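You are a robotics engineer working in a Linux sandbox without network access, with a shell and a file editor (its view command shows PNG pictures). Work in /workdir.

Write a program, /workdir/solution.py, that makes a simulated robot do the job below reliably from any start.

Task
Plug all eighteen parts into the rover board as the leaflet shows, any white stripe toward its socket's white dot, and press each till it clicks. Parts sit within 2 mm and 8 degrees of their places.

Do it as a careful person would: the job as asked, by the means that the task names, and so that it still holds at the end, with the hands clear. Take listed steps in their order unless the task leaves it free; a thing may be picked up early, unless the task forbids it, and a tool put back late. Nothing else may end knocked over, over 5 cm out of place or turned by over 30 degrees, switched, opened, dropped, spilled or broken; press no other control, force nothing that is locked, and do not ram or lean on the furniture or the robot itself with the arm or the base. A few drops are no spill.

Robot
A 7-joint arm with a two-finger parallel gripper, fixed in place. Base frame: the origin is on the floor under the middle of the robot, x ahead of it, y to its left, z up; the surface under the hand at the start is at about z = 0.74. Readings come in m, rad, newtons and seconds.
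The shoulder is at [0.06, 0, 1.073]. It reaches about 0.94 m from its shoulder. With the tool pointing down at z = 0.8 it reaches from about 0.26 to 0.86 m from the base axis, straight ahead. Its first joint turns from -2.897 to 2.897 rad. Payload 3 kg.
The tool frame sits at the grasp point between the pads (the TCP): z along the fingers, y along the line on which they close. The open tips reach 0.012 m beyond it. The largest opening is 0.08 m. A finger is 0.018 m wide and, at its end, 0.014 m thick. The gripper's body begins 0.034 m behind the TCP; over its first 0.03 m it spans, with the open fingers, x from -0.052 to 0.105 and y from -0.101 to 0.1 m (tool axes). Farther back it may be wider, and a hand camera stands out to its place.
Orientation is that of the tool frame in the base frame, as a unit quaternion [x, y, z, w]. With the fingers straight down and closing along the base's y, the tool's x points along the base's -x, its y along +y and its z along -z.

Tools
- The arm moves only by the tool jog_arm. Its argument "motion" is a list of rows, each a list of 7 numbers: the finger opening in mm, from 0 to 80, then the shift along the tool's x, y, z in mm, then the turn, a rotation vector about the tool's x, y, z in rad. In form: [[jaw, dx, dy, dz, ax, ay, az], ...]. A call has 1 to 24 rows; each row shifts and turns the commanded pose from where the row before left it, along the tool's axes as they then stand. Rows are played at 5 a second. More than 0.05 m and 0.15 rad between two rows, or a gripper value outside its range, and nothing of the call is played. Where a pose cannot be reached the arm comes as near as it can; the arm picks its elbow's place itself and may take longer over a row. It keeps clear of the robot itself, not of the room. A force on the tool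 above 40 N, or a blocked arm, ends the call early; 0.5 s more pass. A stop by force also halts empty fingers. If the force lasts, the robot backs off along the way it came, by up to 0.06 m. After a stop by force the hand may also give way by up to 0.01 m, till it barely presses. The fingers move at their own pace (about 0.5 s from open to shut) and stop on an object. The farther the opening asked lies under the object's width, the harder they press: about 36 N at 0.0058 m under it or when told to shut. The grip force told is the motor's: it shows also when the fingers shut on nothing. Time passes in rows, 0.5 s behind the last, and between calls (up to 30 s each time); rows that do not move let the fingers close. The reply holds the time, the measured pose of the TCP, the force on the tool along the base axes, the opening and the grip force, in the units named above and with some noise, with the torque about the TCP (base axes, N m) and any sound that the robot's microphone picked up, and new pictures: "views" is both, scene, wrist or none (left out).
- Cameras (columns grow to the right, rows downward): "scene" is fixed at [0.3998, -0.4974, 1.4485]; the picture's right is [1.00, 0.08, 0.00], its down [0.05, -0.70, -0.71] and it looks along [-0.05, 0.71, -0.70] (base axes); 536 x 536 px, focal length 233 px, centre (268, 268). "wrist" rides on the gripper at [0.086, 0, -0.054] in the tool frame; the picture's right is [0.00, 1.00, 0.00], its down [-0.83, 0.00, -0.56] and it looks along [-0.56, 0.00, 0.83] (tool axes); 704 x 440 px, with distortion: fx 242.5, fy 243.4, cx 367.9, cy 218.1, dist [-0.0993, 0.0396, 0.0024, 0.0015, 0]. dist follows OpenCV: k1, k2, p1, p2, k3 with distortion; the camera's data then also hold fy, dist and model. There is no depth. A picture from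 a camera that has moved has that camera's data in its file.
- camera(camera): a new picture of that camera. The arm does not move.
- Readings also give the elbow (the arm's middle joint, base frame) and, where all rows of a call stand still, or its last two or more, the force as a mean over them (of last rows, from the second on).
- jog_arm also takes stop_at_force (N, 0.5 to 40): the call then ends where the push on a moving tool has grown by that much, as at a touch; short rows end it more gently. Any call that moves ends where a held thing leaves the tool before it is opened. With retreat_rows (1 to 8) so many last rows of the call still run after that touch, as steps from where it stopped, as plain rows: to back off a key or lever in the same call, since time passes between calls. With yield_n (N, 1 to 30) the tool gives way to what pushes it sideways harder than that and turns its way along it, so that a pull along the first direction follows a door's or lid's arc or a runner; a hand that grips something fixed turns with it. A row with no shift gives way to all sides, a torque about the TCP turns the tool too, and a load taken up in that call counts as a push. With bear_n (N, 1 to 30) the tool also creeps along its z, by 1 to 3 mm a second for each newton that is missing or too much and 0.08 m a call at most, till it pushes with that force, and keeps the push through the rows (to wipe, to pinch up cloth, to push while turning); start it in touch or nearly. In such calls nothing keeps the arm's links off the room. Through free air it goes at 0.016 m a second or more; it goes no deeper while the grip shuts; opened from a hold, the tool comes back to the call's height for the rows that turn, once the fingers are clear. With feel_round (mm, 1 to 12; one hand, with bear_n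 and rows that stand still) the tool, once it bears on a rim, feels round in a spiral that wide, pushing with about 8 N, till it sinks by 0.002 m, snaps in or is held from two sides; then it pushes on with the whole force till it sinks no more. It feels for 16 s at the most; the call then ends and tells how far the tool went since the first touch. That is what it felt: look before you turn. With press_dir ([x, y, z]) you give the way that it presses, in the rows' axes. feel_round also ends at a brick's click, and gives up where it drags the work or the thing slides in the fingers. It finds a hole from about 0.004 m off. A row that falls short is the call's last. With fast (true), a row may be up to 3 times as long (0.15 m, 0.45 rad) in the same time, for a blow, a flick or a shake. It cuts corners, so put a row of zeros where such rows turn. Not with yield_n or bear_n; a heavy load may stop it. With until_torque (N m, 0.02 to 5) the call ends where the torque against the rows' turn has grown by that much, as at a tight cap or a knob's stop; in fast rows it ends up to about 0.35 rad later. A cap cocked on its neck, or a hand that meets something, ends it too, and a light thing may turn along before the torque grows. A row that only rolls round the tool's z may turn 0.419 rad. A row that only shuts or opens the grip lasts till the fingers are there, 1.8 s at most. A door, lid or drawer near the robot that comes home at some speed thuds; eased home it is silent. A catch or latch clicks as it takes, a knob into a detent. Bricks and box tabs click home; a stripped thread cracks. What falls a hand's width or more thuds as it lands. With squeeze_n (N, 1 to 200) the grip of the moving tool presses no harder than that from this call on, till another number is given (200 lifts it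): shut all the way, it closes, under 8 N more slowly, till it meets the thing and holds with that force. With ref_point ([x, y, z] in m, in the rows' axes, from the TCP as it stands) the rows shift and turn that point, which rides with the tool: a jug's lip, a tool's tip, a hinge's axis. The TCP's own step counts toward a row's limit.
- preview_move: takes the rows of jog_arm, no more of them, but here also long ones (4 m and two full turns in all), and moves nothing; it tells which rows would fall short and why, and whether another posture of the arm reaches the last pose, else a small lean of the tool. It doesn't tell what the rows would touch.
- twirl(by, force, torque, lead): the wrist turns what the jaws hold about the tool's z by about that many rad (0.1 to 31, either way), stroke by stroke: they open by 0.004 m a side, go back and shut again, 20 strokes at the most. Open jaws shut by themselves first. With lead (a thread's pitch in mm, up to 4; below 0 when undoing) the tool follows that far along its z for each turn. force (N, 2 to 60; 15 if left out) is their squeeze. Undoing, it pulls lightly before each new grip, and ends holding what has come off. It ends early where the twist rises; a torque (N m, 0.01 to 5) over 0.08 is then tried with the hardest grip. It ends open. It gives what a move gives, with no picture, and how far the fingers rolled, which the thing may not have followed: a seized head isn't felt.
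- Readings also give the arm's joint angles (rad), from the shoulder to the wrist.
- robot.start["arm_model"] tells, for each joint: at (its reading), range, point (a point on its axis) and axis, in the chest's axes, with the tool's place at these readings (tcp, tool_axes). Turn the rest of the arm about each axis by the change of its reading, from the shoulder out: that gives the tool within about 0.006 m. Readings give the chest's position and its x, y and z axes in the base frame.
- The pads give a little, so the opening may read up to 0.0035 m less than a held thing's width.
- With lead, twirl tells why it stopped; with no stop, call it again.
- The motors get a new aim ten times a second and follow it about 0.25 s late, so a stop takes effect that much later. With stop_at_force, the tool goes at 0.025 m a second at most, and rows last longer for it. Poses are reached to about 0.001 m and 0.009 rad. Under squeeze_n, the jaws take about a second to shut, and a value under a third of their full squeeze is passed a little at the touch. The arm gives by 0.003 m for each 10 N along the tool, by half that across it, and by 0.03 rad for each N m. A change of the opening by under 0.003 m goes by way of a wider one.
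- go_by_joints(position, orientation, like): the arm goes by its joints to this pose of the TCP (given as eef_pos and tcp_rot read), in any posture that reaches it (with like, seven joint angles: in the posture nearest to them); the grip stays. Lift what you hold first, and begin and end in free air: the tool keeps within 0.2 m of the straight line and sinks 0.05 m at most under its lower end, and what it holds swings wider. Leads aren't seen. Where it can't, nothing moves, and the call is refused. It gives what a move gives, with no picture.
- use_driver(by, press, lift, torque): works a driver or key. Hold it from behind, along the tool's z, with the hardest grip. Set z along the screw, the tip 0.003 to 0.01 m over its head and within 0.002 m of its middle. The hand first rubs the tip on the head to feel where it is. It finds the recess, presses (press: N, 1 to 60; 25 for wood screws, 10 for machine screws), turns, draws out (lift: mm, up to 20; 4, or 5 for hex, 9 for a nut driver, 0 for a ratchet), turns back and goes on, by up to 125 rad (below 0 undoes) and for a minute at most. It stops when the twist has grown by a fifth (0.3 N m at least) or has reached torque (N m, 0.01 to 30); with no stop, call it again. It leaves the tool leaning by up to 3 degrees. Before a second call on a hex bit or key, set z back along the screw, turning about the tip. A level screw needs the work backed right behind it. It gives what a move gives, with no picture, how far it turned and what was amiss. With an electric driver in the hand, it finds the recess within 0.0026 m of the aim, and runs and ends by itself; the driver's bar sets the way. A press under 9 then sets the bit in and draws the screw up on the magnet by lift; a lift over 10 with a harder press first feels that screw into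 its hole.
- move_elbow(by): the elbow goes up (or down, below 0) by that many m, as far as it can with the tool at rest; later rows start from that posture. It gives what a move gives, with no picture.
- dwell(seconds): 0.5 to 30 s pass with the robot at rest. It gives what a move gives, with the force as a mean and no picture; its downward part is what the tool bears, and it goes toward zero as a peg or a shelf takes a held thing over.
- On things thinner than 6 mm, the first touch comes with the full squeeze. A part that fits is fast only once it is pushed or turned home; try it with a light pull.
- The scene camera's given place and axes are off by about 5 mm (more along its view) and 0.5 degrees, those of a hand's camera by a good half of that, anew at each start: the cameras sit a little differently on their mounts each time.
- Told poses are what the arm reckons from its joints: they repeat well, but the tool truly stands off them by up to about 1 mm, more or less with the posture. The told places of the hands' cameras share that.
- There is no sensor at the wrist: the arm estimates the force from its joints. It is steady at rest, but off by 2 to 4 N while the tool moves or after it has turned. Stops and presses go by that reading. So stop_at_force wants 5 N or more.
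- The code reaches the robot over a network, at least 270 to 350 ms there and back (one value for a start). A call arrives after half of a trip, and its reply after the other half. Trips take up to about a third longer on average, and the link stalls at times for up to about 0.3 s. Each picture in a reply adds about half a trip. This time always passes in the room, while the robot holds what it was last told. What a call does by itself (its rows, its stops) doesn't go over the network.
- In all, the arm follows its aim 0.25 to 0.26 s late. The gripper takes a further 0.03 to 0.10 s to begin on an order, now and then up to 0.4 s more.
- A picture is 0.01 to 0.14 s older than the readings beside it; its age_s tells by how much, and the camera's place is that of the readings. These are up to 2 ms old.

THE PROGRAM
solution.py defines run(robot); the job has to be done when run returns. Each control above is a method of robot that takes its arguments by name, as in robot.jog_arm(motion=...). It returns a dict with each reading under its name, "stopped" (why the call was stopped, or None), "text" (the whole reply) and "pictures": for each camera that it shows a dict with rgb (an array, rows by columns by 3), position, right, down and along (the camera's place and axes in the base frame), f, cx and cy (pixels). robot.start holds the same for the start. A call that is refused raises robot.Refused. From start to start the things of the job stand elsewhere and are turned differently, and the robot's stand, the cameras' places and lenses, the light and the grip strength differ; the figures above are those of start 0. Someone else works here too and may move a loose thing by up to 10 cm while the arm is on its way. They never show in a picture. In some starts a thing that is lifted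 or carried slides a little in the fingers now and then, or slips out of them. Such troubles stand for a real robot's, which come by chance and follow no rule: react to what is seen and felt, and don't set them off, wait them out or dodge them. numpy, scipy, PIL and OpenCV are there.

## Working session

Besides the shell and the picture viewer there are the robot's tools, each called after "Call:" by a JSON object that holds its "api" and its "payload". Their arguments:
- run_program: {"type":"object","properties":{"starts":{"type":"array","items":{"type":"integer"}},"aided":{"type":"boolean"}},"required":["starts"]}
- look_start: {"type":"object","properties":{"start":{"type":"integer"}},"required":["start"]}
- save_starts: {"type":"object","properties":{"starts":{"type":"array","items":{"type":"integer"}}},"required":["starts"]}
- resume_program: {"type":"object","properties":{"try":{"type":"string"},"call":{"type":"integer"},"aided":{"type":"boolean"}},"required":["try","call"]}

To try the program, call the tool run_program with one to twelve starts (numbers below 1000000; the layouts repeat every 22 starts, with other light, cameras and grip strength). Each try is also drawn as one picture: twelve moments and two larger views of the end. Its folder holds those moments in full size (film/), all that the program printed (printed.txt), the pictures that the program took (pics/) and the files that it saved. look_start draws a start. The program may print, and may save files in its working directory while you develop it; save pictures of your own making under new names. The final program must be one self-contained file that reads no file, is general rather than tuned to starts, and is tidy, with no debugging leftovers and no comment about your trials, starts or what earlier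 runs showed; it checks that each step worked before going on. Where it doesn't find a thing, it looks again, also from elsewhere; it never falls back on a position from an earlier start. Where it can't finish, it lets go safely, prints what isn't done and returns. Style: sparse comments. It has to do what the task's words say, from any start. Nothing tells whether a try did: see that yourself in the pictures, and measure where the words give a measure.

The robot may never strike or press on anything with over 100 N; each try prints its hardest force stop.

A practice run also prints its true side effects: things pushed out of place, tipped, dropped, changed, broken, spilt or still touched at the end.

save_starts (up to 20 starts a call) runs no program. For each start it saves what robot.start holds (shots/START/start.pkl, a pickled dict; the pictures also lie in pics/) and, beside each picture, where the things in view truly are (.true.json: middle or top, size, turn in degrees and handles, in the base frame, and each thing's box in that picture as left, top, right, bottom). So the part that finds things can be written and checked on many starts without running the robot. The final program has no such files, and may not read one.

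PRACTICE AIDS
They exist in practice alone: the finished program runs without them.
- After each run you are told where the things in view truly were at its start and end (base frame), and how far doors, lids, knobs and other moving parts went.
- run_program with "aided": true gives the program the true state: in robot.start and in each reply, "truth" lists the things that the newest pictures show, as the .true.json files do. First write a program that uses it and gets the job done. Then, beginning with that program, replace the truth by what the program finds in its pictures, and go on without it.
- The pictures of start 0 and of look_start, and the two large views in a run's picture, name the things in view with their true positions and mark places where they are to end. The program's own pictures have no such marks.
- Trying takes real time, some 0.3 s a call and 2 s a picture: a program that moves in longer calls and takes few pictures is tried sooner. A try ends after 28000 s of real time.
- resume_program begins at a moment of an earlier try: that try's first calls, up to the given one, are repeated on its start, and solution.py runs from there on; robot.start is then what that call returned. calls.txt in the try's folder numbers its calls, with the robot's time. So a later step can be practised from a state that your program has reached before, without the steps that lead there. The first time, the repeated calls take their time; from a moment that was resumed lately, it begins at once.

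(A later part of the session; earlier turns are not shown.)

View /tmp/a.png

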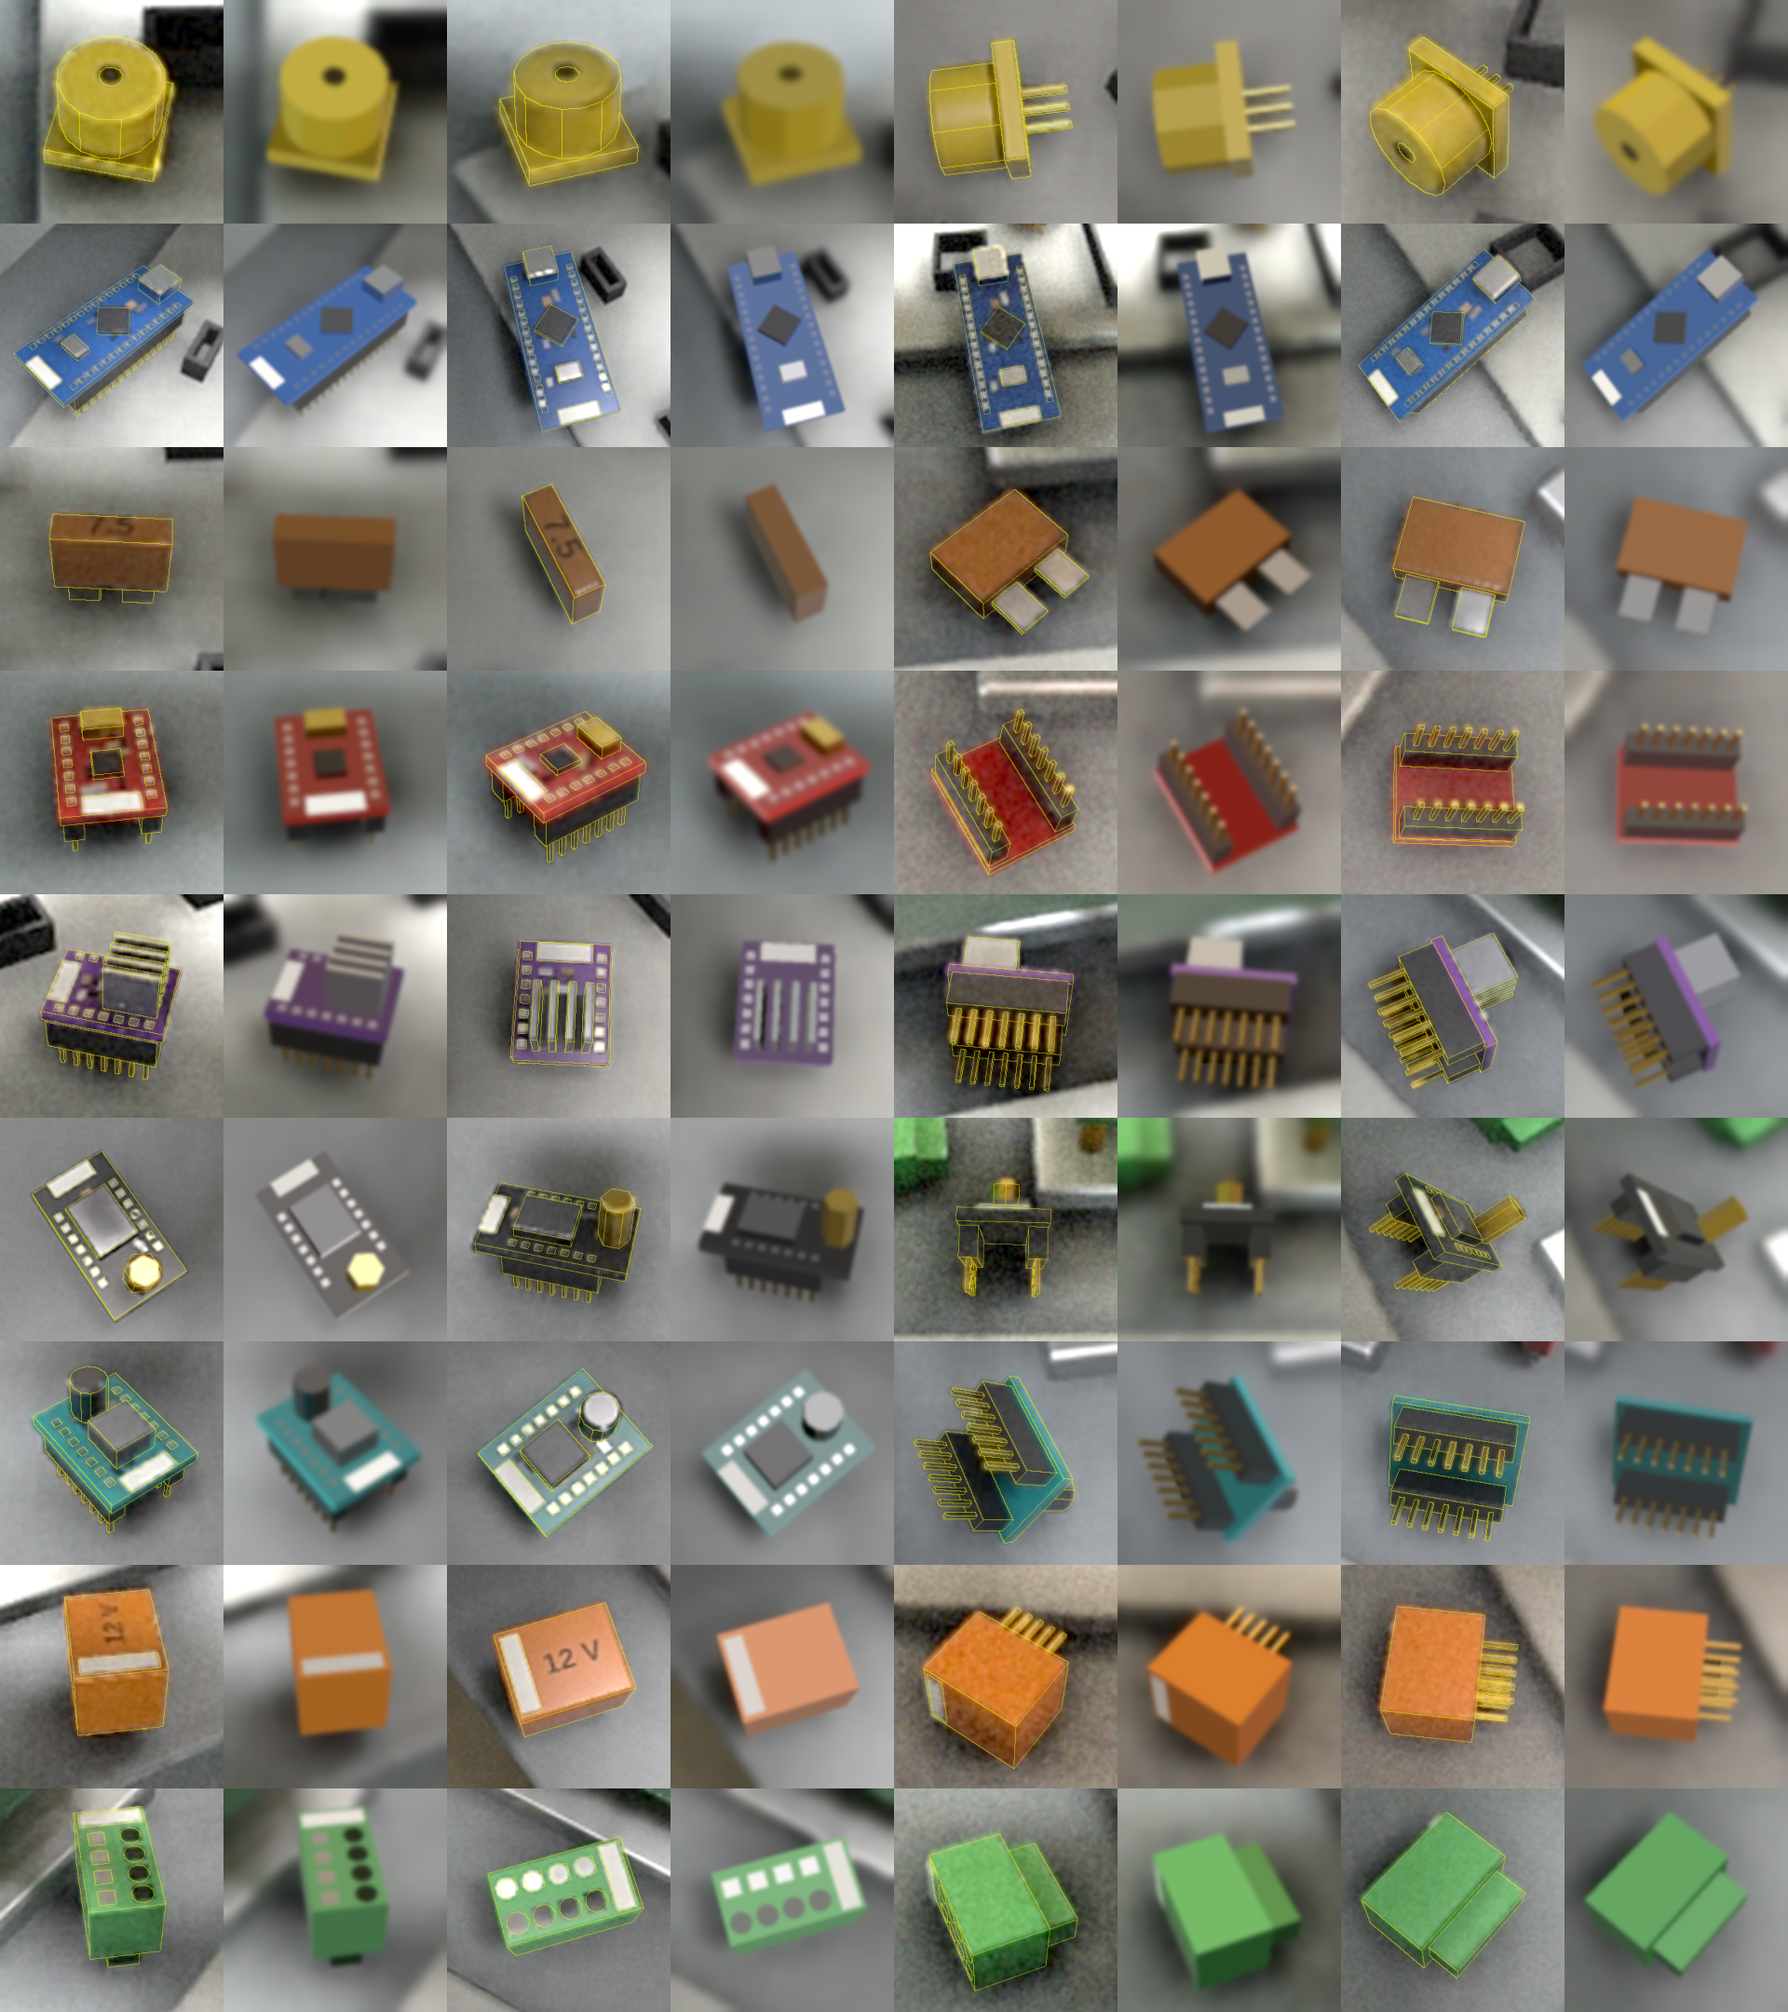

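```bash
cd /workdir; ls; ls src dev runs; wc -l src/*.py
```

```text
dev
pics
runs
shots
solution.py
src
start0
dev:
build.py
cal.pkl
cal0.pkl
calib0.py
calib1.py
cam.py
crops.py
fitboard.py
fitparts.py
load.py
mont.py
t_board.py
t_cal.py
t_view.py
x_collect.py
xlib.py

runs:
002_start2
003_start0
004_start0
005_start13
005_start14
005_start16
005_start17
005_start3
005_start5
006_start13
006_start14
006_start16
006_start17
006_start3
006_start5

src:
00_head.py
10_shape.py
20_models.py
30_fit.py
40_arm.py
50_board.py
   75 src/00_head.py
   83 src/10_shape.py
   28 src/20_models.py
  159 src/30_fit.py
   82 src/40_arm.py
  113 src/50_board.py
  540 total
```

```bash
cd /workdir; cat src/00_head.py src/10_shape.py src/20_models.py
```

```text
"""Plug the eighteen parts into the rover board. Lengths are in mm, poses are 4 x 4 matrices."""
import itertools

import cv2
import numpy as np
from scipy.optimize import least_squares
from scipy.spatial import ConvexHull
from scipy.spatial.transform import Rotation

cv2.setNumThreads(1)
EX, EY, EZ = np.eye(3)
DEG = np.pi / 180


# ---------------------------------------------------------------- geometry

def rot(vector):
    return cv2.Rodrigues(np.asarray(vector, float))[0]


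def rotvec(R):
    return Rotation.from_matrix(R[:3, :3]).as_rotvec()


def pose(R=np.eye(3), p=(0, 0, 0)):
    T = np.eye(4)
    T[:3, :3], T[:3, 3] = R, p
    return T


def inv(T):
    return pose(T[:3, :3].T, -T[:3, 3] @ T[:3, :3])


def apply(T, points):
    return np.asarray(points) @ T[:3, :3].T + T[:3, 3]


def shifted(T, by):
    return pose(T[:3, :3], T[:3, 3] + by)


def twist(x):
    return pose(rot(x[3:]), x[:3])


def untwist(T):
    return np.r_[T[:3, 3], rotvec(T)]


def norm(v):
    return np.linalg.norm(v, axis=-1)


def unit(v):
    return v / np.maximum(norm(v), 1e-9)[..., None]


def angle(a, b):
    return np.arccos(np.clip(np.sum(unit(a) * unit(b), -1), -1, 1))


def ramp(x, zero, one):
    return np.clip((x - zero) / (one - zero), 0, 1)


def facing(direction):
    """Axes whose z is the given direction."""
    z = unit(np.asarray(direction, float))
    x = unit(np.cross(z, EZ if abs(z[2]) < 0.999 else EY))
    return np.c_[x, np.cross(z, x), z]


def blur(image, sigma):
    return cv2.GaussianBlur(image, (0, 0), sigma).reshape(image.shape)
# ---------------------------------------------------------------- solid models

def box(material, x0, x1, y0, y1, z0, z1):
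    return material, np.array([[x0, y0], [x1, y0], [x1, y1], [x0, y1]], float), z0, z1


def block(material, x, y, length, width, z0, z1):
    return box(material, x - length / 2, x + length / 2, y - width / 2, y + width / 2, z0, z1)


def prism(material, x, y, radius, z0, z1, sides=16, turn=0.0):
    a = turn + np.arange(sides) * 2 * np.pi / sides
    return material, np.c_[x + radius * np.cos(a), y + radius * np.sin(a)], z0, z1


def frame(material, x, y, length, width, wall, z0, z1):
    return [solid for s in (-0.5, 0.5) for solid in (
        block(material, x, y + s * (width - wall), length, wall, z0, z1),
        block(material, x + s * (length - wall), y, wall, width - 2 * wall, z0, z1))]


class Shape:
    """Convex prisms along z. Faces of one material tag and one normal share a shade."""

    def __init__(self, solids, origin=(0, 0, 0)):
        points, self.faces, normals, owner, shades, shade = [], [], [], [], {}, [0]
        for k, (material, outline, z0, z1) in enumerate(solids):
            n, first = len(outline), len(points)
            points += [(*xy, z) for z in (z0, z1) for xy in outline]
            faces = [(np.arange(n, 2 * n), EZ), (np.arange(n), -EZ)]
            for i in range(n if z1 - z0 > 0.25 else 0):
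                j = (i + 1) % n
                dx, dy = unit(outline[j] - outline[i])
                faces.append((np.array([i, j, j + n, i + n]), np.array([dy, -dx, 0])))
            for corners, normal in faces:
                self.faces.append(first + corners)
                normals.append(normal)
                owner.append(k)
                shade.append(shades.setdefault((material, *np.round(normal * 1.4)), len(shades) + 1))
        self.points = np.array(points) - origin
        self.normals, self.owner, self.shade = np.array(normals), np.array(owner), np.array(shade)
        self.offsets = np.sum(self.normals * self.points[[f[0] for f in self.faces]], 1)
        self.material = ["none"] + [key[0].rstrip("0123456789") for key in shades]
        self.tags = [s[0] for s in solids]
        self.lo = np.array([[*s[1].min(0), s[2]] for s in solids]) - origin
        self.hi = np.array([[*s[1].max(0), s[3]] for s in solids]) - origin
        self.below = self.hi[:, None] <= self.lo[None] + 0.02
        self.radius = norm(self.points).max()
        self.orders = {}

    def order(self, eye):
        """Faces from back to front."""
        over, under = eye > self.lo, eye < self.hi
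        key = over.tobytes() + under.tobytes()
        if key not in self.orders:
            above = self.below.transpose(1, 0, 2)
            hides = ~((above & ~over[:, None]) | (self.below & ~under[:, None])).any(2)
            hides &= (above | self.below).any(2) | np.tri(len(hides), k=-1, dtype=bool)
            level = np.zeros(len(hides))
            for _ in hides:
                level, before = (hides * (level + 1)).max(1), level
                if (level == before).all():
                    break
            self.orders[key] = np.argsort(level[self.owner], kind="stable")
        return self.orders[key]

    def render(self, T, focal, size):
        """Face numbers, from 1, as a pinhole camera sees them with the shape at T."""
        eye = inv(T)[:3, 3]
        P = apply(T, self.points)
        pixels = np.round((P[:, :2] / P[:, 2:] * focal + (size - 1) / 2) * 16).astype(np.int32)
        image = np.zeros((size, size), np.uint16)
        order = self.order(eye)
        for k in order[(self.normals @ eye > self.offsets)[order]].tolist():
            cv2.fillConvexPoly(image, pixels[self.faces[k]], k + 1, 8, 4)
        return image

    def depth(self, T, faces, rays):
        k = faces.astype(int) - 1
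        normals = self.normals @ T[:3, :3].T
        along = np.minimum(np.sum(normals[k] * rays, -1), -1e-3)
        depth = (self.offsets + normals @ T[:3, 3])[k] / along
        return np.where(faces > 0, np.clip(depth, T[2, 3] - self.radius, T[2, 3] + self.radius), 1e4)
TABLE = 740.0
BOARD_TOP = 762.5
SOCKET_TOP = 7.3


class Socket:
    """A place on the board: x runs along the rows, away from the white dots, and y toward the leaflet."""

    def __init__(self, label, kind, step, x, y, length, width, row=0.0, dot=None):
        self.label, self.kind, self.step, self.at = label, kind, step, np.array([x, y, 0.0])
        self.dot = None if dot is None else self.at - dot * EX
        solids = [s for k in {-row, row} for s in frame("black", x, y + k, length, width, 1.03, 0, SOCKET_TOP)]
        self.boxes = [(np.array([x - length / 2, y + k - width / 2, 0]), np.array([x + length / 2, y + k + width / 2, SOCKET_TOP]))
                      for k in {-row, row}]
        self.shape = Shape(solids + ([] if dot is None else [prism("white", x - dot, y, 2.9, 0, 0.1)]))
        self.half = length / 2 + 12


SOCKETS = (
    [Socket(f"MOTOR {i + 1}", "terminal plug", 2, 42 * i - 105, 51, 23, 10.4, 0, 17.0) for i in range(4)]
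    + [Socket("7.5 A", "brown fuse", 2, 65, 60.8, 18.5, 6.1), Socket("10 A", "red fuse", 2, 105, 60.8, 18.5, 6.1),
       Socket("15 A", "blue fuse", 2, 85, 34, 18.5, 6.1)]
    + [Socket(f"DRIVE {i + 1}", "motor driver", 3, 42 * i - 105, 0, 22.6, 6.2, 6.33, 16.5) for i in range(4)]
    + [Socket(f"K{i + 1}", "relay", 3, 65 + 40 * i, 0, 19.2, 6.1, 5.5, 15.4) for i in range(2)]
    + [Socket("MCU", "controller", 4, -91, -50, 42.2, 6.2, 7.6, 27.0), Socket("GYRO", "gyro", 4, -32, -50, 22.6, 6.2, 6.33, 16.5),
       Socket("RADIO", "radio", 4, 17, -50, 22.6, 6.2, 6.33, 20.0), Socket("5 V", "regulator", 4, 65, -50, 22.6, 6.2, 6.33, 17.0),
       Socket("BUZZER", "buzzer", 4, 105, -50, 14.2, 6.2)])
PCB = np.array([-126.0, -76.0, -1.6]), np.array([126.0, 76.0, 0.0])
```

```bash
cd /workdir; cat src/30_fit.py src/40_arm.py
```

```text
# ---------------------------------------------------------------- pictures and model fitting

CAMERA = pose(np.c_[EY, unit(np.array([-0.827, 0, -0.562])), unit(np.array([-0.562, 0, 0.827]))], (86, 0, -54))
OPPONENT = np.array([[1, 1, 1], [1.2247, -1.2247, 0], [0.7071, 0.7071, -1.4142]], np.float32) / 3
FINE = 3


class Lens:
    """What is learnt about the hand camera: its true mounting, colour cast and softness."""

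    def __init__(self):
        self.mount, self.gain, self.softness = np.eye(4), np.ones(3, np.float32), 1.0


class Picture:
    def __init__(self, reading, lens):
        data = reading["pictures"]["wrist"]
        u, _, v = np.linalg.svd(np.c_[data["right"], data["down"], data["along"]])
        self.told = pose(u @ v, np.array(data["position"]) * 1000)
        self.rgb, self.lens = data["rgb"], lens
        self.focal = np.array([data["f"], data.get("fy", data["f"])])
        self.centre = np.array([data["cx"], data["cy"]])
        self.dist = np.array(data.get("dist", np.zeros(5)), float)
        self.tool = pose(Rotation.from_quat(reading["tcp_rot"]).as_matrix(), np.array(reading["eef_pos"]) * 1000)
        self.opening = reading["width"] * 1000
        self.clear = np.ones(self.rgb.shape[:2], np.uint8)
        self.hide(self.tool, corners([-60, -110, -45], [24, 110, -32]))
        for side in (-1, 1):
            for lo, hi in (((-11, -1.5, -11), (11, 17, 14)), ((-12, 7, -45), (12, 31, -8))):
                self.hide(self.tool, (corners(lo, hi) + EY * self.opening / 2) * [1, side, 1])

    @property
    def T(self):
        return self.told @ self.lens.mount

    def pixels(self, P):
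        """Pixel places of points in the camera's frame."""
        depth = np.maximum(P[..., 2], 0.3 * norm(P))
        x, y = P[..., 0] / depth, P[..., 1] / depth
        k1, k2, p1, p2, k3 = self.dist
        r = x * x + y * y
        g = 1 + r * (k1 + r * (k2 + r * k3))
        bent = np.stack([x * g + 2 * p1 * x * y + p2 * (r + 2 * x * x), y * g + p1 * (r + 2 * y * y) + 2 * p2 * x * y], -1)
        return (bent * self.focal + self.centre).astype(np.float32)

    def project(self, points):
        return self.pixels(apply(inv(self.T), points))

    def hide(self, T, points):
        outline = cv2.convexHull(self.project(apply(T, points)))
        cv2.fillConvexPoly(self.clear, np.round(outline).astype(np.int32), 0)

    def sample(self, pixels, smooth=0.0):
        rgb = self.rgb.astype(np.float32) * self.lens.gain
        rgb = blur(rgb, smooth) if smooth > 0.3 else rgb
        colours = cv2.remap(rgb, pixels, None, cv2.INTER_CUBIC, borderMode=cv2.BORDER_REPLICATE)
        return np.maximum(colours, 0), cv2.remap(self.clear, pixels, None, cv2.INTER_NEAREST) > 0

    def shows(self, points):
        uv = np.round(self.project(points)).astype(int)
        inside = ((uv >= 0) & (uv < self.clear.shape[::-1])).all(-1)
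        uv = np.where(inside[..., None], uv, 0)
        return inside & (self.clear[uv[..., 1], uv[..., 0]] > 0)


def corners(lo, hi):
    return np.array(list(itertools.product(*zip(lo, hi))), float)


class Crop:
    """A square pinhole view of one spot, cut from a picture at `step` mm a pixel."""

    def __init__(self, picture, spot, half, step):
        distance = norm(spot - picture.T[:3, 3])
        self.T = pose(facing(spot - picture.T[:3, 3]), picture.T[:3, 3])
        self.inverse, self.step = inv(self.T), step
        self.size, self.focal = int(2 * half / step), distance / step
        u = (np.arange(self.size) - (self.size - 1) / 2) / self.focal
        self.rays = np.stack(np.broadcast_arrays(u[None], u[:, None], 1.0), -1)
        pixels = picture.pixels(self.rays @ (picture.T[:3, :3].T @ self.T[:3, :3]).T)
        mid = self.size // 2
        scale = np.sqrt(abs(np.linalg.det(pixels[[mid, mid + 1], [mid + 1, mid]] - pixels[mid, mid]))) + 1e-6
        softness = max(picture.lens.softness, 0.6 * scale)
        rgb, self.valid = picture.sample(pixels, np.sqrt(softness ** 2 - picture.lens.softness ** 2))
        self.softness = min(softness / scale, 5.0)
        self.level = max(np.median(rgb.mean(2)[self.valid]) if self.valid.any() else 0, 20)
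        self.image = rgb @ OPPONENT.T / np.float32(self.level + 10)
        rows = np.arange(self.size * FINE) // FINE
        self.cell = rows[:, None] * self.size + rows


class Match:
    """A shape drawn into a crop, its faces shaded to suit the crop best."""

    def __init__(self, shape, T, crop):
        self.shape, self.crop, self.T, n = shape, crop, crop.inverse @ T, crop.size
        self.faces = shape.render(self.T, crop.focal * FINE, n * FINE)
        shades = shape.shade[self.faces]
        self.used = np.flatnonzero(np.bincount(np.r_[0, shades.ravel()]))
        count = len(self.used)
        index = np.searchsorted(self.used, np.arange(self.used[-1] + 1))[shades]
        cover = np.bincount((crop.cell * count + index).ravel(), minlength=n * n * count)
        self.cover = blur(cover.astype(np.float32).reshape(n, n, count) / FINE ** 2, crop.softness)
        ground = self.cover[..., :1]
        free = ((ground[..., 0] > 0.97) & crop.valid).astype(np.float32)[..., None]
        stack = np.concatenate([crop.image * free, free], 2)
        wide = 1.0 + 1.3 * crop.softness
        stack = blur(stack, wide) + 0.02 * cv2.blur(stack, (15, 15))
        backdrop = stack[..., :3] / (stack[..., 3:] + 1e-6)
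        rest = crop.image - ground * backdrop
        A = (self.cover[..., 1:] * crop.valid[..., None]).reshape(n * n, -1)
        area = A.sum(0) + 1e-3
        sums = A.T @ rest.reshape(-1, 3)
        means = A.T @ crop.image.reshape(-1, 3) / area[:, None]
        self.colours = np.linalg.solve(A.T @ A + np.diag(0.02 * area + 0.3), sums + means * (0.02 * area + 0.3)[:, None])
        self.model = ground * backdrop + (A @ self.colours.astype(np.float32)).reshape(n, n, 3)
        self.backdrop, self.wide = backdrop, wide
        error = (crop.image - self.model) * crop.valid[..., None]
        self.error = error - 0.8 * blur(error, 2 * wide)
        self.spread = 0.02 + 0.05 * blur(np.maximum(crop.image[..., 0], self.model[..., 0]), 1.5)
        self.misfit = np.sum(self.error ** 2, 2) / self.spread ** 2

    def normal_equations(self):
        """For a small shift and turn of the shape along its own axes."""
        crop, cover = self.crop, self.cover
        gx, gy = (cv2.Sobel(self.model, -1, *d, scale=1 / 8) for d in ((1, 0), (0, 1)))
        edges = cv2.erode(crop.valid.astype(np.uint8), np.ones((3, 3))) & (cover.max(2) < 0.97)
        at = np.nonzero(edges)
        depth = self.shape.depth(self.T, self.faces[FINE // 2::FINE, FINE // 2::FINE], crop.rays).astype(np.float32)
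        depth = cv2.erode(depth, np.ones((2 * int(crop.softness + 1) + 1,) * 2))[at]
        depth = np.where(depth < 9e3, depth, self.T[2, 3])
        rays, gx, gy = crop.rays[at], gx[at], gy[at]
        pull = np.stack([gx, gy, -gx * rays[:, :1] - gy * rays[:, 1:2]], -1) * (-crop.focal / depth)[:, None, None]
        pull = pull @ self.T[:3, :3]
        J = np.concatenate([pull, np.cross(apply(inv(self.T), rays * depth[:, None])[:, None], pull)], 2)
        # an edge's weight must not grow with its contrast, nor with glare
        scale = self.spread[at] ** 2 + 0.1 * crop.softness ** 2 * np.sum(gx ** 2 + gy ** 2, 1)
        weight = 1 / (scale + 0.25 * np.sum(self.error[at] ** 2, 1))
        W = (J * weight[:, None, None]).reshape(-1, 6)
        return W.T @ J.reshape(-1, 6), W.T @ self.error[at].ravel()


def refine(pairs, T, prior=None, spread=None, rounds=8, settled=0.03):
    """Fit one pose to (shape, crop) pairs; returns it and its information matrix."""
    hold = np.diag(1 / np.square(spread)) if spread is not None else np.zeros((6, 6))
    reach = max(shape.radius for shape, _ in pairs)
    lever = np.r_[1, 1, 1, reach, reach, reach]
    for _ in range(rounds):
        H, g = (0.1 * sum(terms) for terms in zip(*(Match(s, T, c).normal_equations() for s, c in pairs)))
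        if prior is not None:
            g = g + hold @ untwist(inv(T) @ prior)
        step = 1.3 * np.linalg.solve(H + hold + np.diag(0.3 * lever ** 2), g)
        if prior is not None:
            step /= np.maximum(1, 1 + 0.3 * np.diag(hold) / np.diag(H + hold))
        size = np.abs(step * lever).max()
        T = T @ twist(step * min(1, 2.5 * pairs[0][1].step / max(size, 1e-9)))
        if size < settled:
            break
    return T, H
# ---------------------------------------------------------------- the arm

SHOULDER = np.array([60.0, 0.0, 1073.0])
TURN_RANGE = -1.95, 3.52


def pointing_down(heading, pitch=0.0):
    """Tool axes with the camera looking toward `heading`; a positive pitch lowers the camera."""
    return rot(EZ * heading) @ np.diag([-1.0, 1, -1]) @ rot(-EY * pitch)


def attitude(T):
    """The tool's lean (a rotation vector), its heading, and that heading as the last joint sees it."""
    z = T[:3, 2]
    lean = unit(np.cross(-EZ, z)) * angle(-EZ, z)
    x = rot(-lean) @ T[:3, 0]
    wrist = T[:3, 3] - 207 * z - SHOULDER
    azimuth = np.arctan2(wrist[1], wrist[0])
    turn = (np.arctan2(-x[1], -x[0]) - azimuth + 0.75 * np.pi) % (2 * np.pi) - 0.75 * np.pi
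    return lean, azimuth + turn, turn


def stretch(T):
    """Distance from the shoulder to the wrist; the arm is straight at 719."""
    d = T[:3, 3] - 207 * T[:3, 2] - SHOULDER
    along = d @ T[:3, 2]
    return np.hypot(along, np.sqrt(max(d @ d - along ** 2, 0)) - 88)


def reachable(T):
    return 250 < stretch(T) < 712 and TURN_RANGE[0] < attitude(T)[2] < TURN_RANGE[1]


def between(A, B, step=45.0, turn=0.13):
    """Poses from A (left out) to B, turning the way that the last joint allows."""
    (lean0, heading0, _), (lean1, heading1, _) = attitude(A), attitude(B)
    swing = np.hypot(1.1 * norm(lean1 - lean0), heading1 - heading0)
    count = int(max(1, np.ceil(norm(B[:3, 3] - A[:3, 3]) / step), np.ceil(swing / turn)))
    return [pose(rot(lean0 + f * (lean1 - lean0)) @ pointing_down(heading0 + f * (heading1 - heading0)),
                 A[:3, 3] + f * (B[:3, 3] - A[:3, 3])) for f in np.arange(1, count + 1) / count]


def looking_at(spot, heading, height, back, pitch=0.0):
    """The tool pose that puts the camera that far above and behind a spot."""
    R = pointing_down(heading, pitch)
    eye = spot + height * EZ - back * np.array([np.cos(heading), np.sin(heading), 0])
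    return pose(R, eye - R @ CAMERA[:3, 3])


class Arm:
    def __init__(self, robot):
        self.robot, self.lens, self.picture = robot, Lens(), None
        self.note(robot.start)
        self.jaw = min(self.opening, 80.0)

    def note(self, reading):
        self.reading = reading
        self.T = pose(Rotation.from_quat(reading["tcp_rot"]).as_matrix(), np.array(reading["eef_pos"]) * 1000)
        self.opening = reading["width"] * 1000
        self.force = np.array(reading.get("mean force", reading["ft_force"]))
        if "wrist" in reading["pictures"]:
            self.picture = Picture(reading, self.lens)

    def play(self, poses, jaw=None, look=False, **options):
        """Go through the poses, one a row. False if the arm was stopped or fell short."""
        self.jaw = self.jaw if jaw is None else float(np.clip(jaw, 0, 80))
        rows = [[self.jaw, *map(float, untwist(inv(a) @ b).round(5))] for a, b in zip([self.T] + poses, poses)]
        while rows:
            now, rows = rows[:24], rows[24:]
            self.note(self.robot.jog_arm(motion=now, views="wrist" if look and not rows else "none", **options))
            if self.reading["stopped"] or "out of reach" in self.reading["text"]:
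                return False
        return True

    def move(self, *stops, step=45.0, **options):
        poses = []
        for stop in stops:
            poses += between(poses[-1] if poses else self.T, stop, step) + [stop]
        return self.play(poses + [stops[-1]], **options)

    def wait(self, rows=3, **options):
        return self.play([self.T] * rows, **options)
```

```bash
cd /workdir; cat src/50_board.py dev/x_collect.py dev/load.py dev/build.py
```

```text
# ---------------------------------------------------------------- finding the board

def plan_view(picture, T, lo, hi, step):
    """The plane z = 0 of the frame T as seen in a picture; rows run along y."""
    x, y = np.meshgrid(np.arange(lo[0], hi[0], step), np.arange(lo[1], hi[1], step))
    P = apply(inv(picture.T) @ T, np.stack([x, y, 0 * x], -1))
    rgb, valid = picture.sample(picture.pixels(P))
    return rgb, valid & (P[..., 2] > 0.4 * norm(P)), norm(P)


def greenness(rgb):
    return ramp((rgb[..., 1] - np.maximum(rgb[..., 0], rgb[..., 2])) / (rgb[..., 1] + 15), 0.06, 0.16)


def board_outline(picture):
    """The likeliest place of a green plate of the board's size, and the share of it that is seen."""
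    lo, step = np.array([-400.0, -1000.0]), 4.0
    rgb, valid, distance = plan_view(picture, pose(p=BOARD_TOP * EZ), lo, (1100, 1000), step)
    green = ((2 * cv2.morphologyEx(greenness(rgb), cv2.MORPH_CLOSE, np.ones((5, 5))) - 1) * (valid & (distance < 800))).astype(np.float32)
    x, y = np.meshgrid(*[(np.arange(91) - 45) * step] * 2)
    best = -1e9, None
    for heading in np.arange(0, 180, 4) * DEG:
        c, s = np.cos(heading), np.sin(heading)
        outside = np.maximum(abs(c * x + s * y) - PCB[1][0], abs(c * y - s * x) - PCB[1][1])
        plate = (outside < 0) / np.sum(outside < 0)
        score = cv2.filter2D(green, -1, plate, borderType=cv2.BORDER_CONSTANT)
        score -= cv2.filter2D(np.maximum(green, 0), -1, ((outside > 4) & (outside < 24)) * 2 * plate.max(), borderType=cv2.BORDER_CONSTANT)
        _, top, _, at = cv2.minMaxLoc(score)
        if top > best[0]:
            best = top, pose(rot(EZ * heading), (*(lo + step * np.array(at)), BOARD_TOP))
    score, T = best
    return (T if T[:3, 1] @ (T[:3, 3] - SHOULDER) > 0 else T @ pose(rot(EZ * np.pi))), score


def dot_contrast(picture, T):
    """How well the white dots and dark sockets stand out if the board is at T."""
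    dots = np.array([s.dot for s in SOCKETS if s.dot is not None])
    walls = np.array([(lo + hi) / 2 + EX * k * (hi - lo) for s in SOCKETS[4:] for lo, hi in s.boxes for k in (-0.35, 0.35)])
    grey = np.log(blur(picture.rgb[..., 0].astype(np.float32), 0.8) + 15)
    local = grey - cv2.medianBlur(grey, 5) + grey - blur(grey, 5)
    values = [cv2.remap(local, picture.project(np.einsum("nij,kj->nki", T[:, :3, :3], P) + T[:, None, :3, 3]), None, cv2.INTER_LINEAR)
              for P in (dots, walls)]
    return np.minimum(values[0], 1).mean(1) - values[1].mean(1)


def snap_to_dots(picture, T):
    for reach in (14, 3):
        grid = np.linspace(-reach, reach, 15)
        tries = np.array([T @ twist([x, y, 0, 0, 0, a / 200]) for x in grid for y in grid for a in grid])
        scores = dot_contrast(picture, tries)
        T = tries[np.argmax(scores)]
    return T, scores.max()


def socket_crops(picture, T, coarse=1.0, farthest=260):
    pairs = []
    for socket in SOCKETS:
        spot = apply(T, socket.at + (-3, 0, 3))
        ray = spot - picture.T[:3, 3]
        if norm(ray) < farthest and -unit(ray)[2] > 0.45 and picture.shows(apply(T, socket.at + corners((-16, -7, 0), (10, 7, 5)))).any():
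            pairs.append((socket.shape, Crop(picture, spot, socket.half, coarse * max(0.45, norm(ray) / 280))))
    return pairs


def locate_board(picture, T, spread, coarse=(1.0,), farthest=260):
    """The board's pose in one picture, with its information matrix."""
    prior, H = T, np.zeros((6, 6))
    for factor in coarse:
        pairs = socket_crops(picture, T, factor, farthest)
        if pairs:
            T, H = refine(pairs, T, prior, spread, 7, 0.05 * factor)
    return T, H


def calibrate(lens, sightings, board):
    """Fit the camera's mounting and the board's place to (picture, board in the camera's frame, information)."""
    weights = []
    for picture, seen, H in sightings:
        covariance = np.linalg.inv(H + 1e-6 * np.eye(6)) + np.diag(np.square([0.3, 0.3, 0.3, 0.002, 0.002, 0.001]))
        weights.append(np.linalg.cholesky(np.linalg.inv(covariance)).T)

    def unpack(x):
        return twist(x[:6]), board @ twist([*x[6:9], 0, 0, x[9]])

    def errors(x):
        mount, T = unpack(x)
        fits = [W @ untwist(inv(picture.told @ mount @ seen) @ T) for (picture, seen, _), W in zip(sightings, weights)]
        return np.r_[np.concatenate(fits), x[:3] / 4, x[3:6] / 0.007, (T[2, 3] - BOARD_TOP) / HEIGHT_DOUBT]

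    fit = least_squares(errors, np.r_[untwist(lens.mount), np.zeros(4)], x_scale=[1, 1, 1, .005, .005, .005, 1, 1, 1, .005],
                        loss="soft_l1", f_scale=2)
    lens.mount, board = unpack(fit.x)
    return board, fit.fun[:-7].reshape(-1, 6)


HEIGHT_DOUBT = 3.0


def estimate_softness(picture, board):
    lens, errors, options = picture.lens, [], (0.6, 0.8, 1.0, 1.2, 1.45, 1.7, 2.0, 2.4)
    pairs = socket_crops(picture, board)
    scale = lens.softness
    for softness in options:
        total = 0
        for shape, crop in pairs:
            before, crop.softness = crop.softness, crop.softness * softness / scale
            match = Match(shape, board, crop)
            if not errors:
                crop.near = cv2.dilate((match.cover[..., 0] < 0.9).astype(np.uint8), np.ones((5, 5))) > 0
            total += np.sum(np.square(crop.image - match.model)[crop.near & crop.valid])
            crop.softness = before
        errors.append(total)
    return options[int(np.argmin(errors))]
import pickle,time
HAND=np.array([[x,y,z] for x in (-55,40) for y in (-105,105) for z in (-30,-150)]+[[0,y,12] for y in (-55,55)]+[[110,y,-33] for y in (-20,20)],float)
def run(robot):
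    a=Arm(robot); t0=time.time(); log=[dict(robot.start,tag=('start',))]; TT={}
    def note(tag):
        log.append(dict(a.reading,tag=tag))
        for t in a.reading.get('truth',[]): TT[(t['name'],tuple(t['centre']))]=t
    B,_=board_outline(a.picture); Y=np.arctan2(B[1,1],B[0,1])
    a.move(looking_at(apply(B,[0,-20,0]),Y,260,110),look=True); note(('first',))
    B,_=board_outline(a.picture); B,c=snap_to_dots(a.picture,B); Y=np.arctan2(B[1,1],B[0,1]); log[0]['board']=B
    parts=lambda:[t for t in TT.values() if t['name'].endswith(('module','relay','plug','fuse'))]
    def free(T):
        P=apply(inv(B)@T,HAND)
        if (P[:,1]-80-(30 if P[:,0].min()>335 or P[:,0].max()<-150 else 0)>(P[:,2]+22)*0.6).any(): return False
        return P[:,0].min()>-385 and P[:,2].min()>13 and reachable(T)
    def shot(T,tag):
        if free(T): a.move(T,look=True); note(tag); return True
    for y,h,b,pt in ((-1.4,150,60,0),(-0.7,200,20,-0.35),(0,150,70,0),(0,130,140,0.35),(0.9,200,80,0),(1.6,150,60,0),(2.4,170,40,0),(3.1,170,30,0)):
        shot(looking_at(apply(B,[0,-20,0]),Y+y,h,b,pt),('board',))
    for k,y in enumerate((-85,-185,-285)):
        for x in np.linspace(300,-250,5)[::-1 if k%2 else 1]:
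            shot(looking_at(apply(B,[x,y,-15]),Y,190,0),('survey',))
    print('survey',len(log),len(parts()),round(time.time()-t0))
    rng=np.random.default_rng(0)
    for i,t in enumerate(sorted(parts(),key=lambda t:np.array(t['centre'])@B[:3,0])):
        c=np.array(t['centre'])*1000; az=np.arctan2(c[1],c[0]-60); first=True
        for j,y in enumerate(np.arange(-1.9+rng.random()*0.3,3.5,1.05)[::1 if i%2 else -1]):
            for h,b in ((92,65 if j%2 else 35),(100,110),(130,160)):
                T=looking_at(np.r_[c[:2],752],az+y,h,b)
                if free(T):
                    if first and free(shifted(T,50*EZ)): a.move(shifted(a.T,50*EZ),shifted(T,50*EZ))
                    first=False; shot(T,(i,t['name'],t['centre'])); break
    print(len(log),round(time.time()-t0))
    log[0]['all']=list(TT.values()); pickle.dump(log,open('log.pkl','wb'))
import os
os.environ['OPENBLAS_NUM_THREADS']='1'
import glob,pickle,time,sys
for _f in sorted(glob.glob('/workdir/src/*.py')): exec(compile(open(_f).read(),_f,'exec'))
np.set_printoptions(precision=2,suppress=True,linewidth=200)
_IO=np.linalg.inv(OPPONENT)
def show(im,k=3,g=0.7,s=110):
    rgb=np.clip(im@_IO.T*s/255,0,1)**g*255
    return cv2.resize(rgb.astype(np.uint8)[...,::-1],None,fx=k,fy=k,interpolation=cv2.INTER_CUBIC)
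def overlay(m,k=3):
    im=show(m.crop.image,k); f=m.shape.shade[m.shape.render(m.T,m.crop.focal*k,m.crop.size*k)]
    e=np.zeros(f.shape,bool); e[1:]|=f[1:]!=f[:-1]; e[:,1:]|=f[:,1:]!=f[:,:-1]
    im[e]=(im[e]*0.45+np.array([0,255,255])*0.55).astype(np.uint8); return im
def grid(ims,cols):
    ims=list(ims); h=max(i.shape[0] for i in ims); w=max(i.shape[1] for i in ims)
    ims=[cv2.copyMakeBorder(i,0,h-i.shape[0],0,w-i.shape[1],0) for i in ims]
    while len(ims)%cols: ims.append(ims[0]*0)
    return np.vstack([np.hstack(ims[i:i+cols]) for i in range(0,len(ims),cols)])
def readlog(run): return [o for o in pickle.load(open(f'/workdir/runs/{run}/log.pkl','rb')) if 'wrist' in o['pictures']]
import glob,sys
txt='\n\n'.join(open(f).read() for f in sorted(glob.glob('/workdir/src/*.py')))
for extra in sys.argv[1:]: txt+='\n\n'+open(extra).read()
open('/workdir/solution.py','w').write(txt)
print(len(txt.split('\n')),'lines')
```

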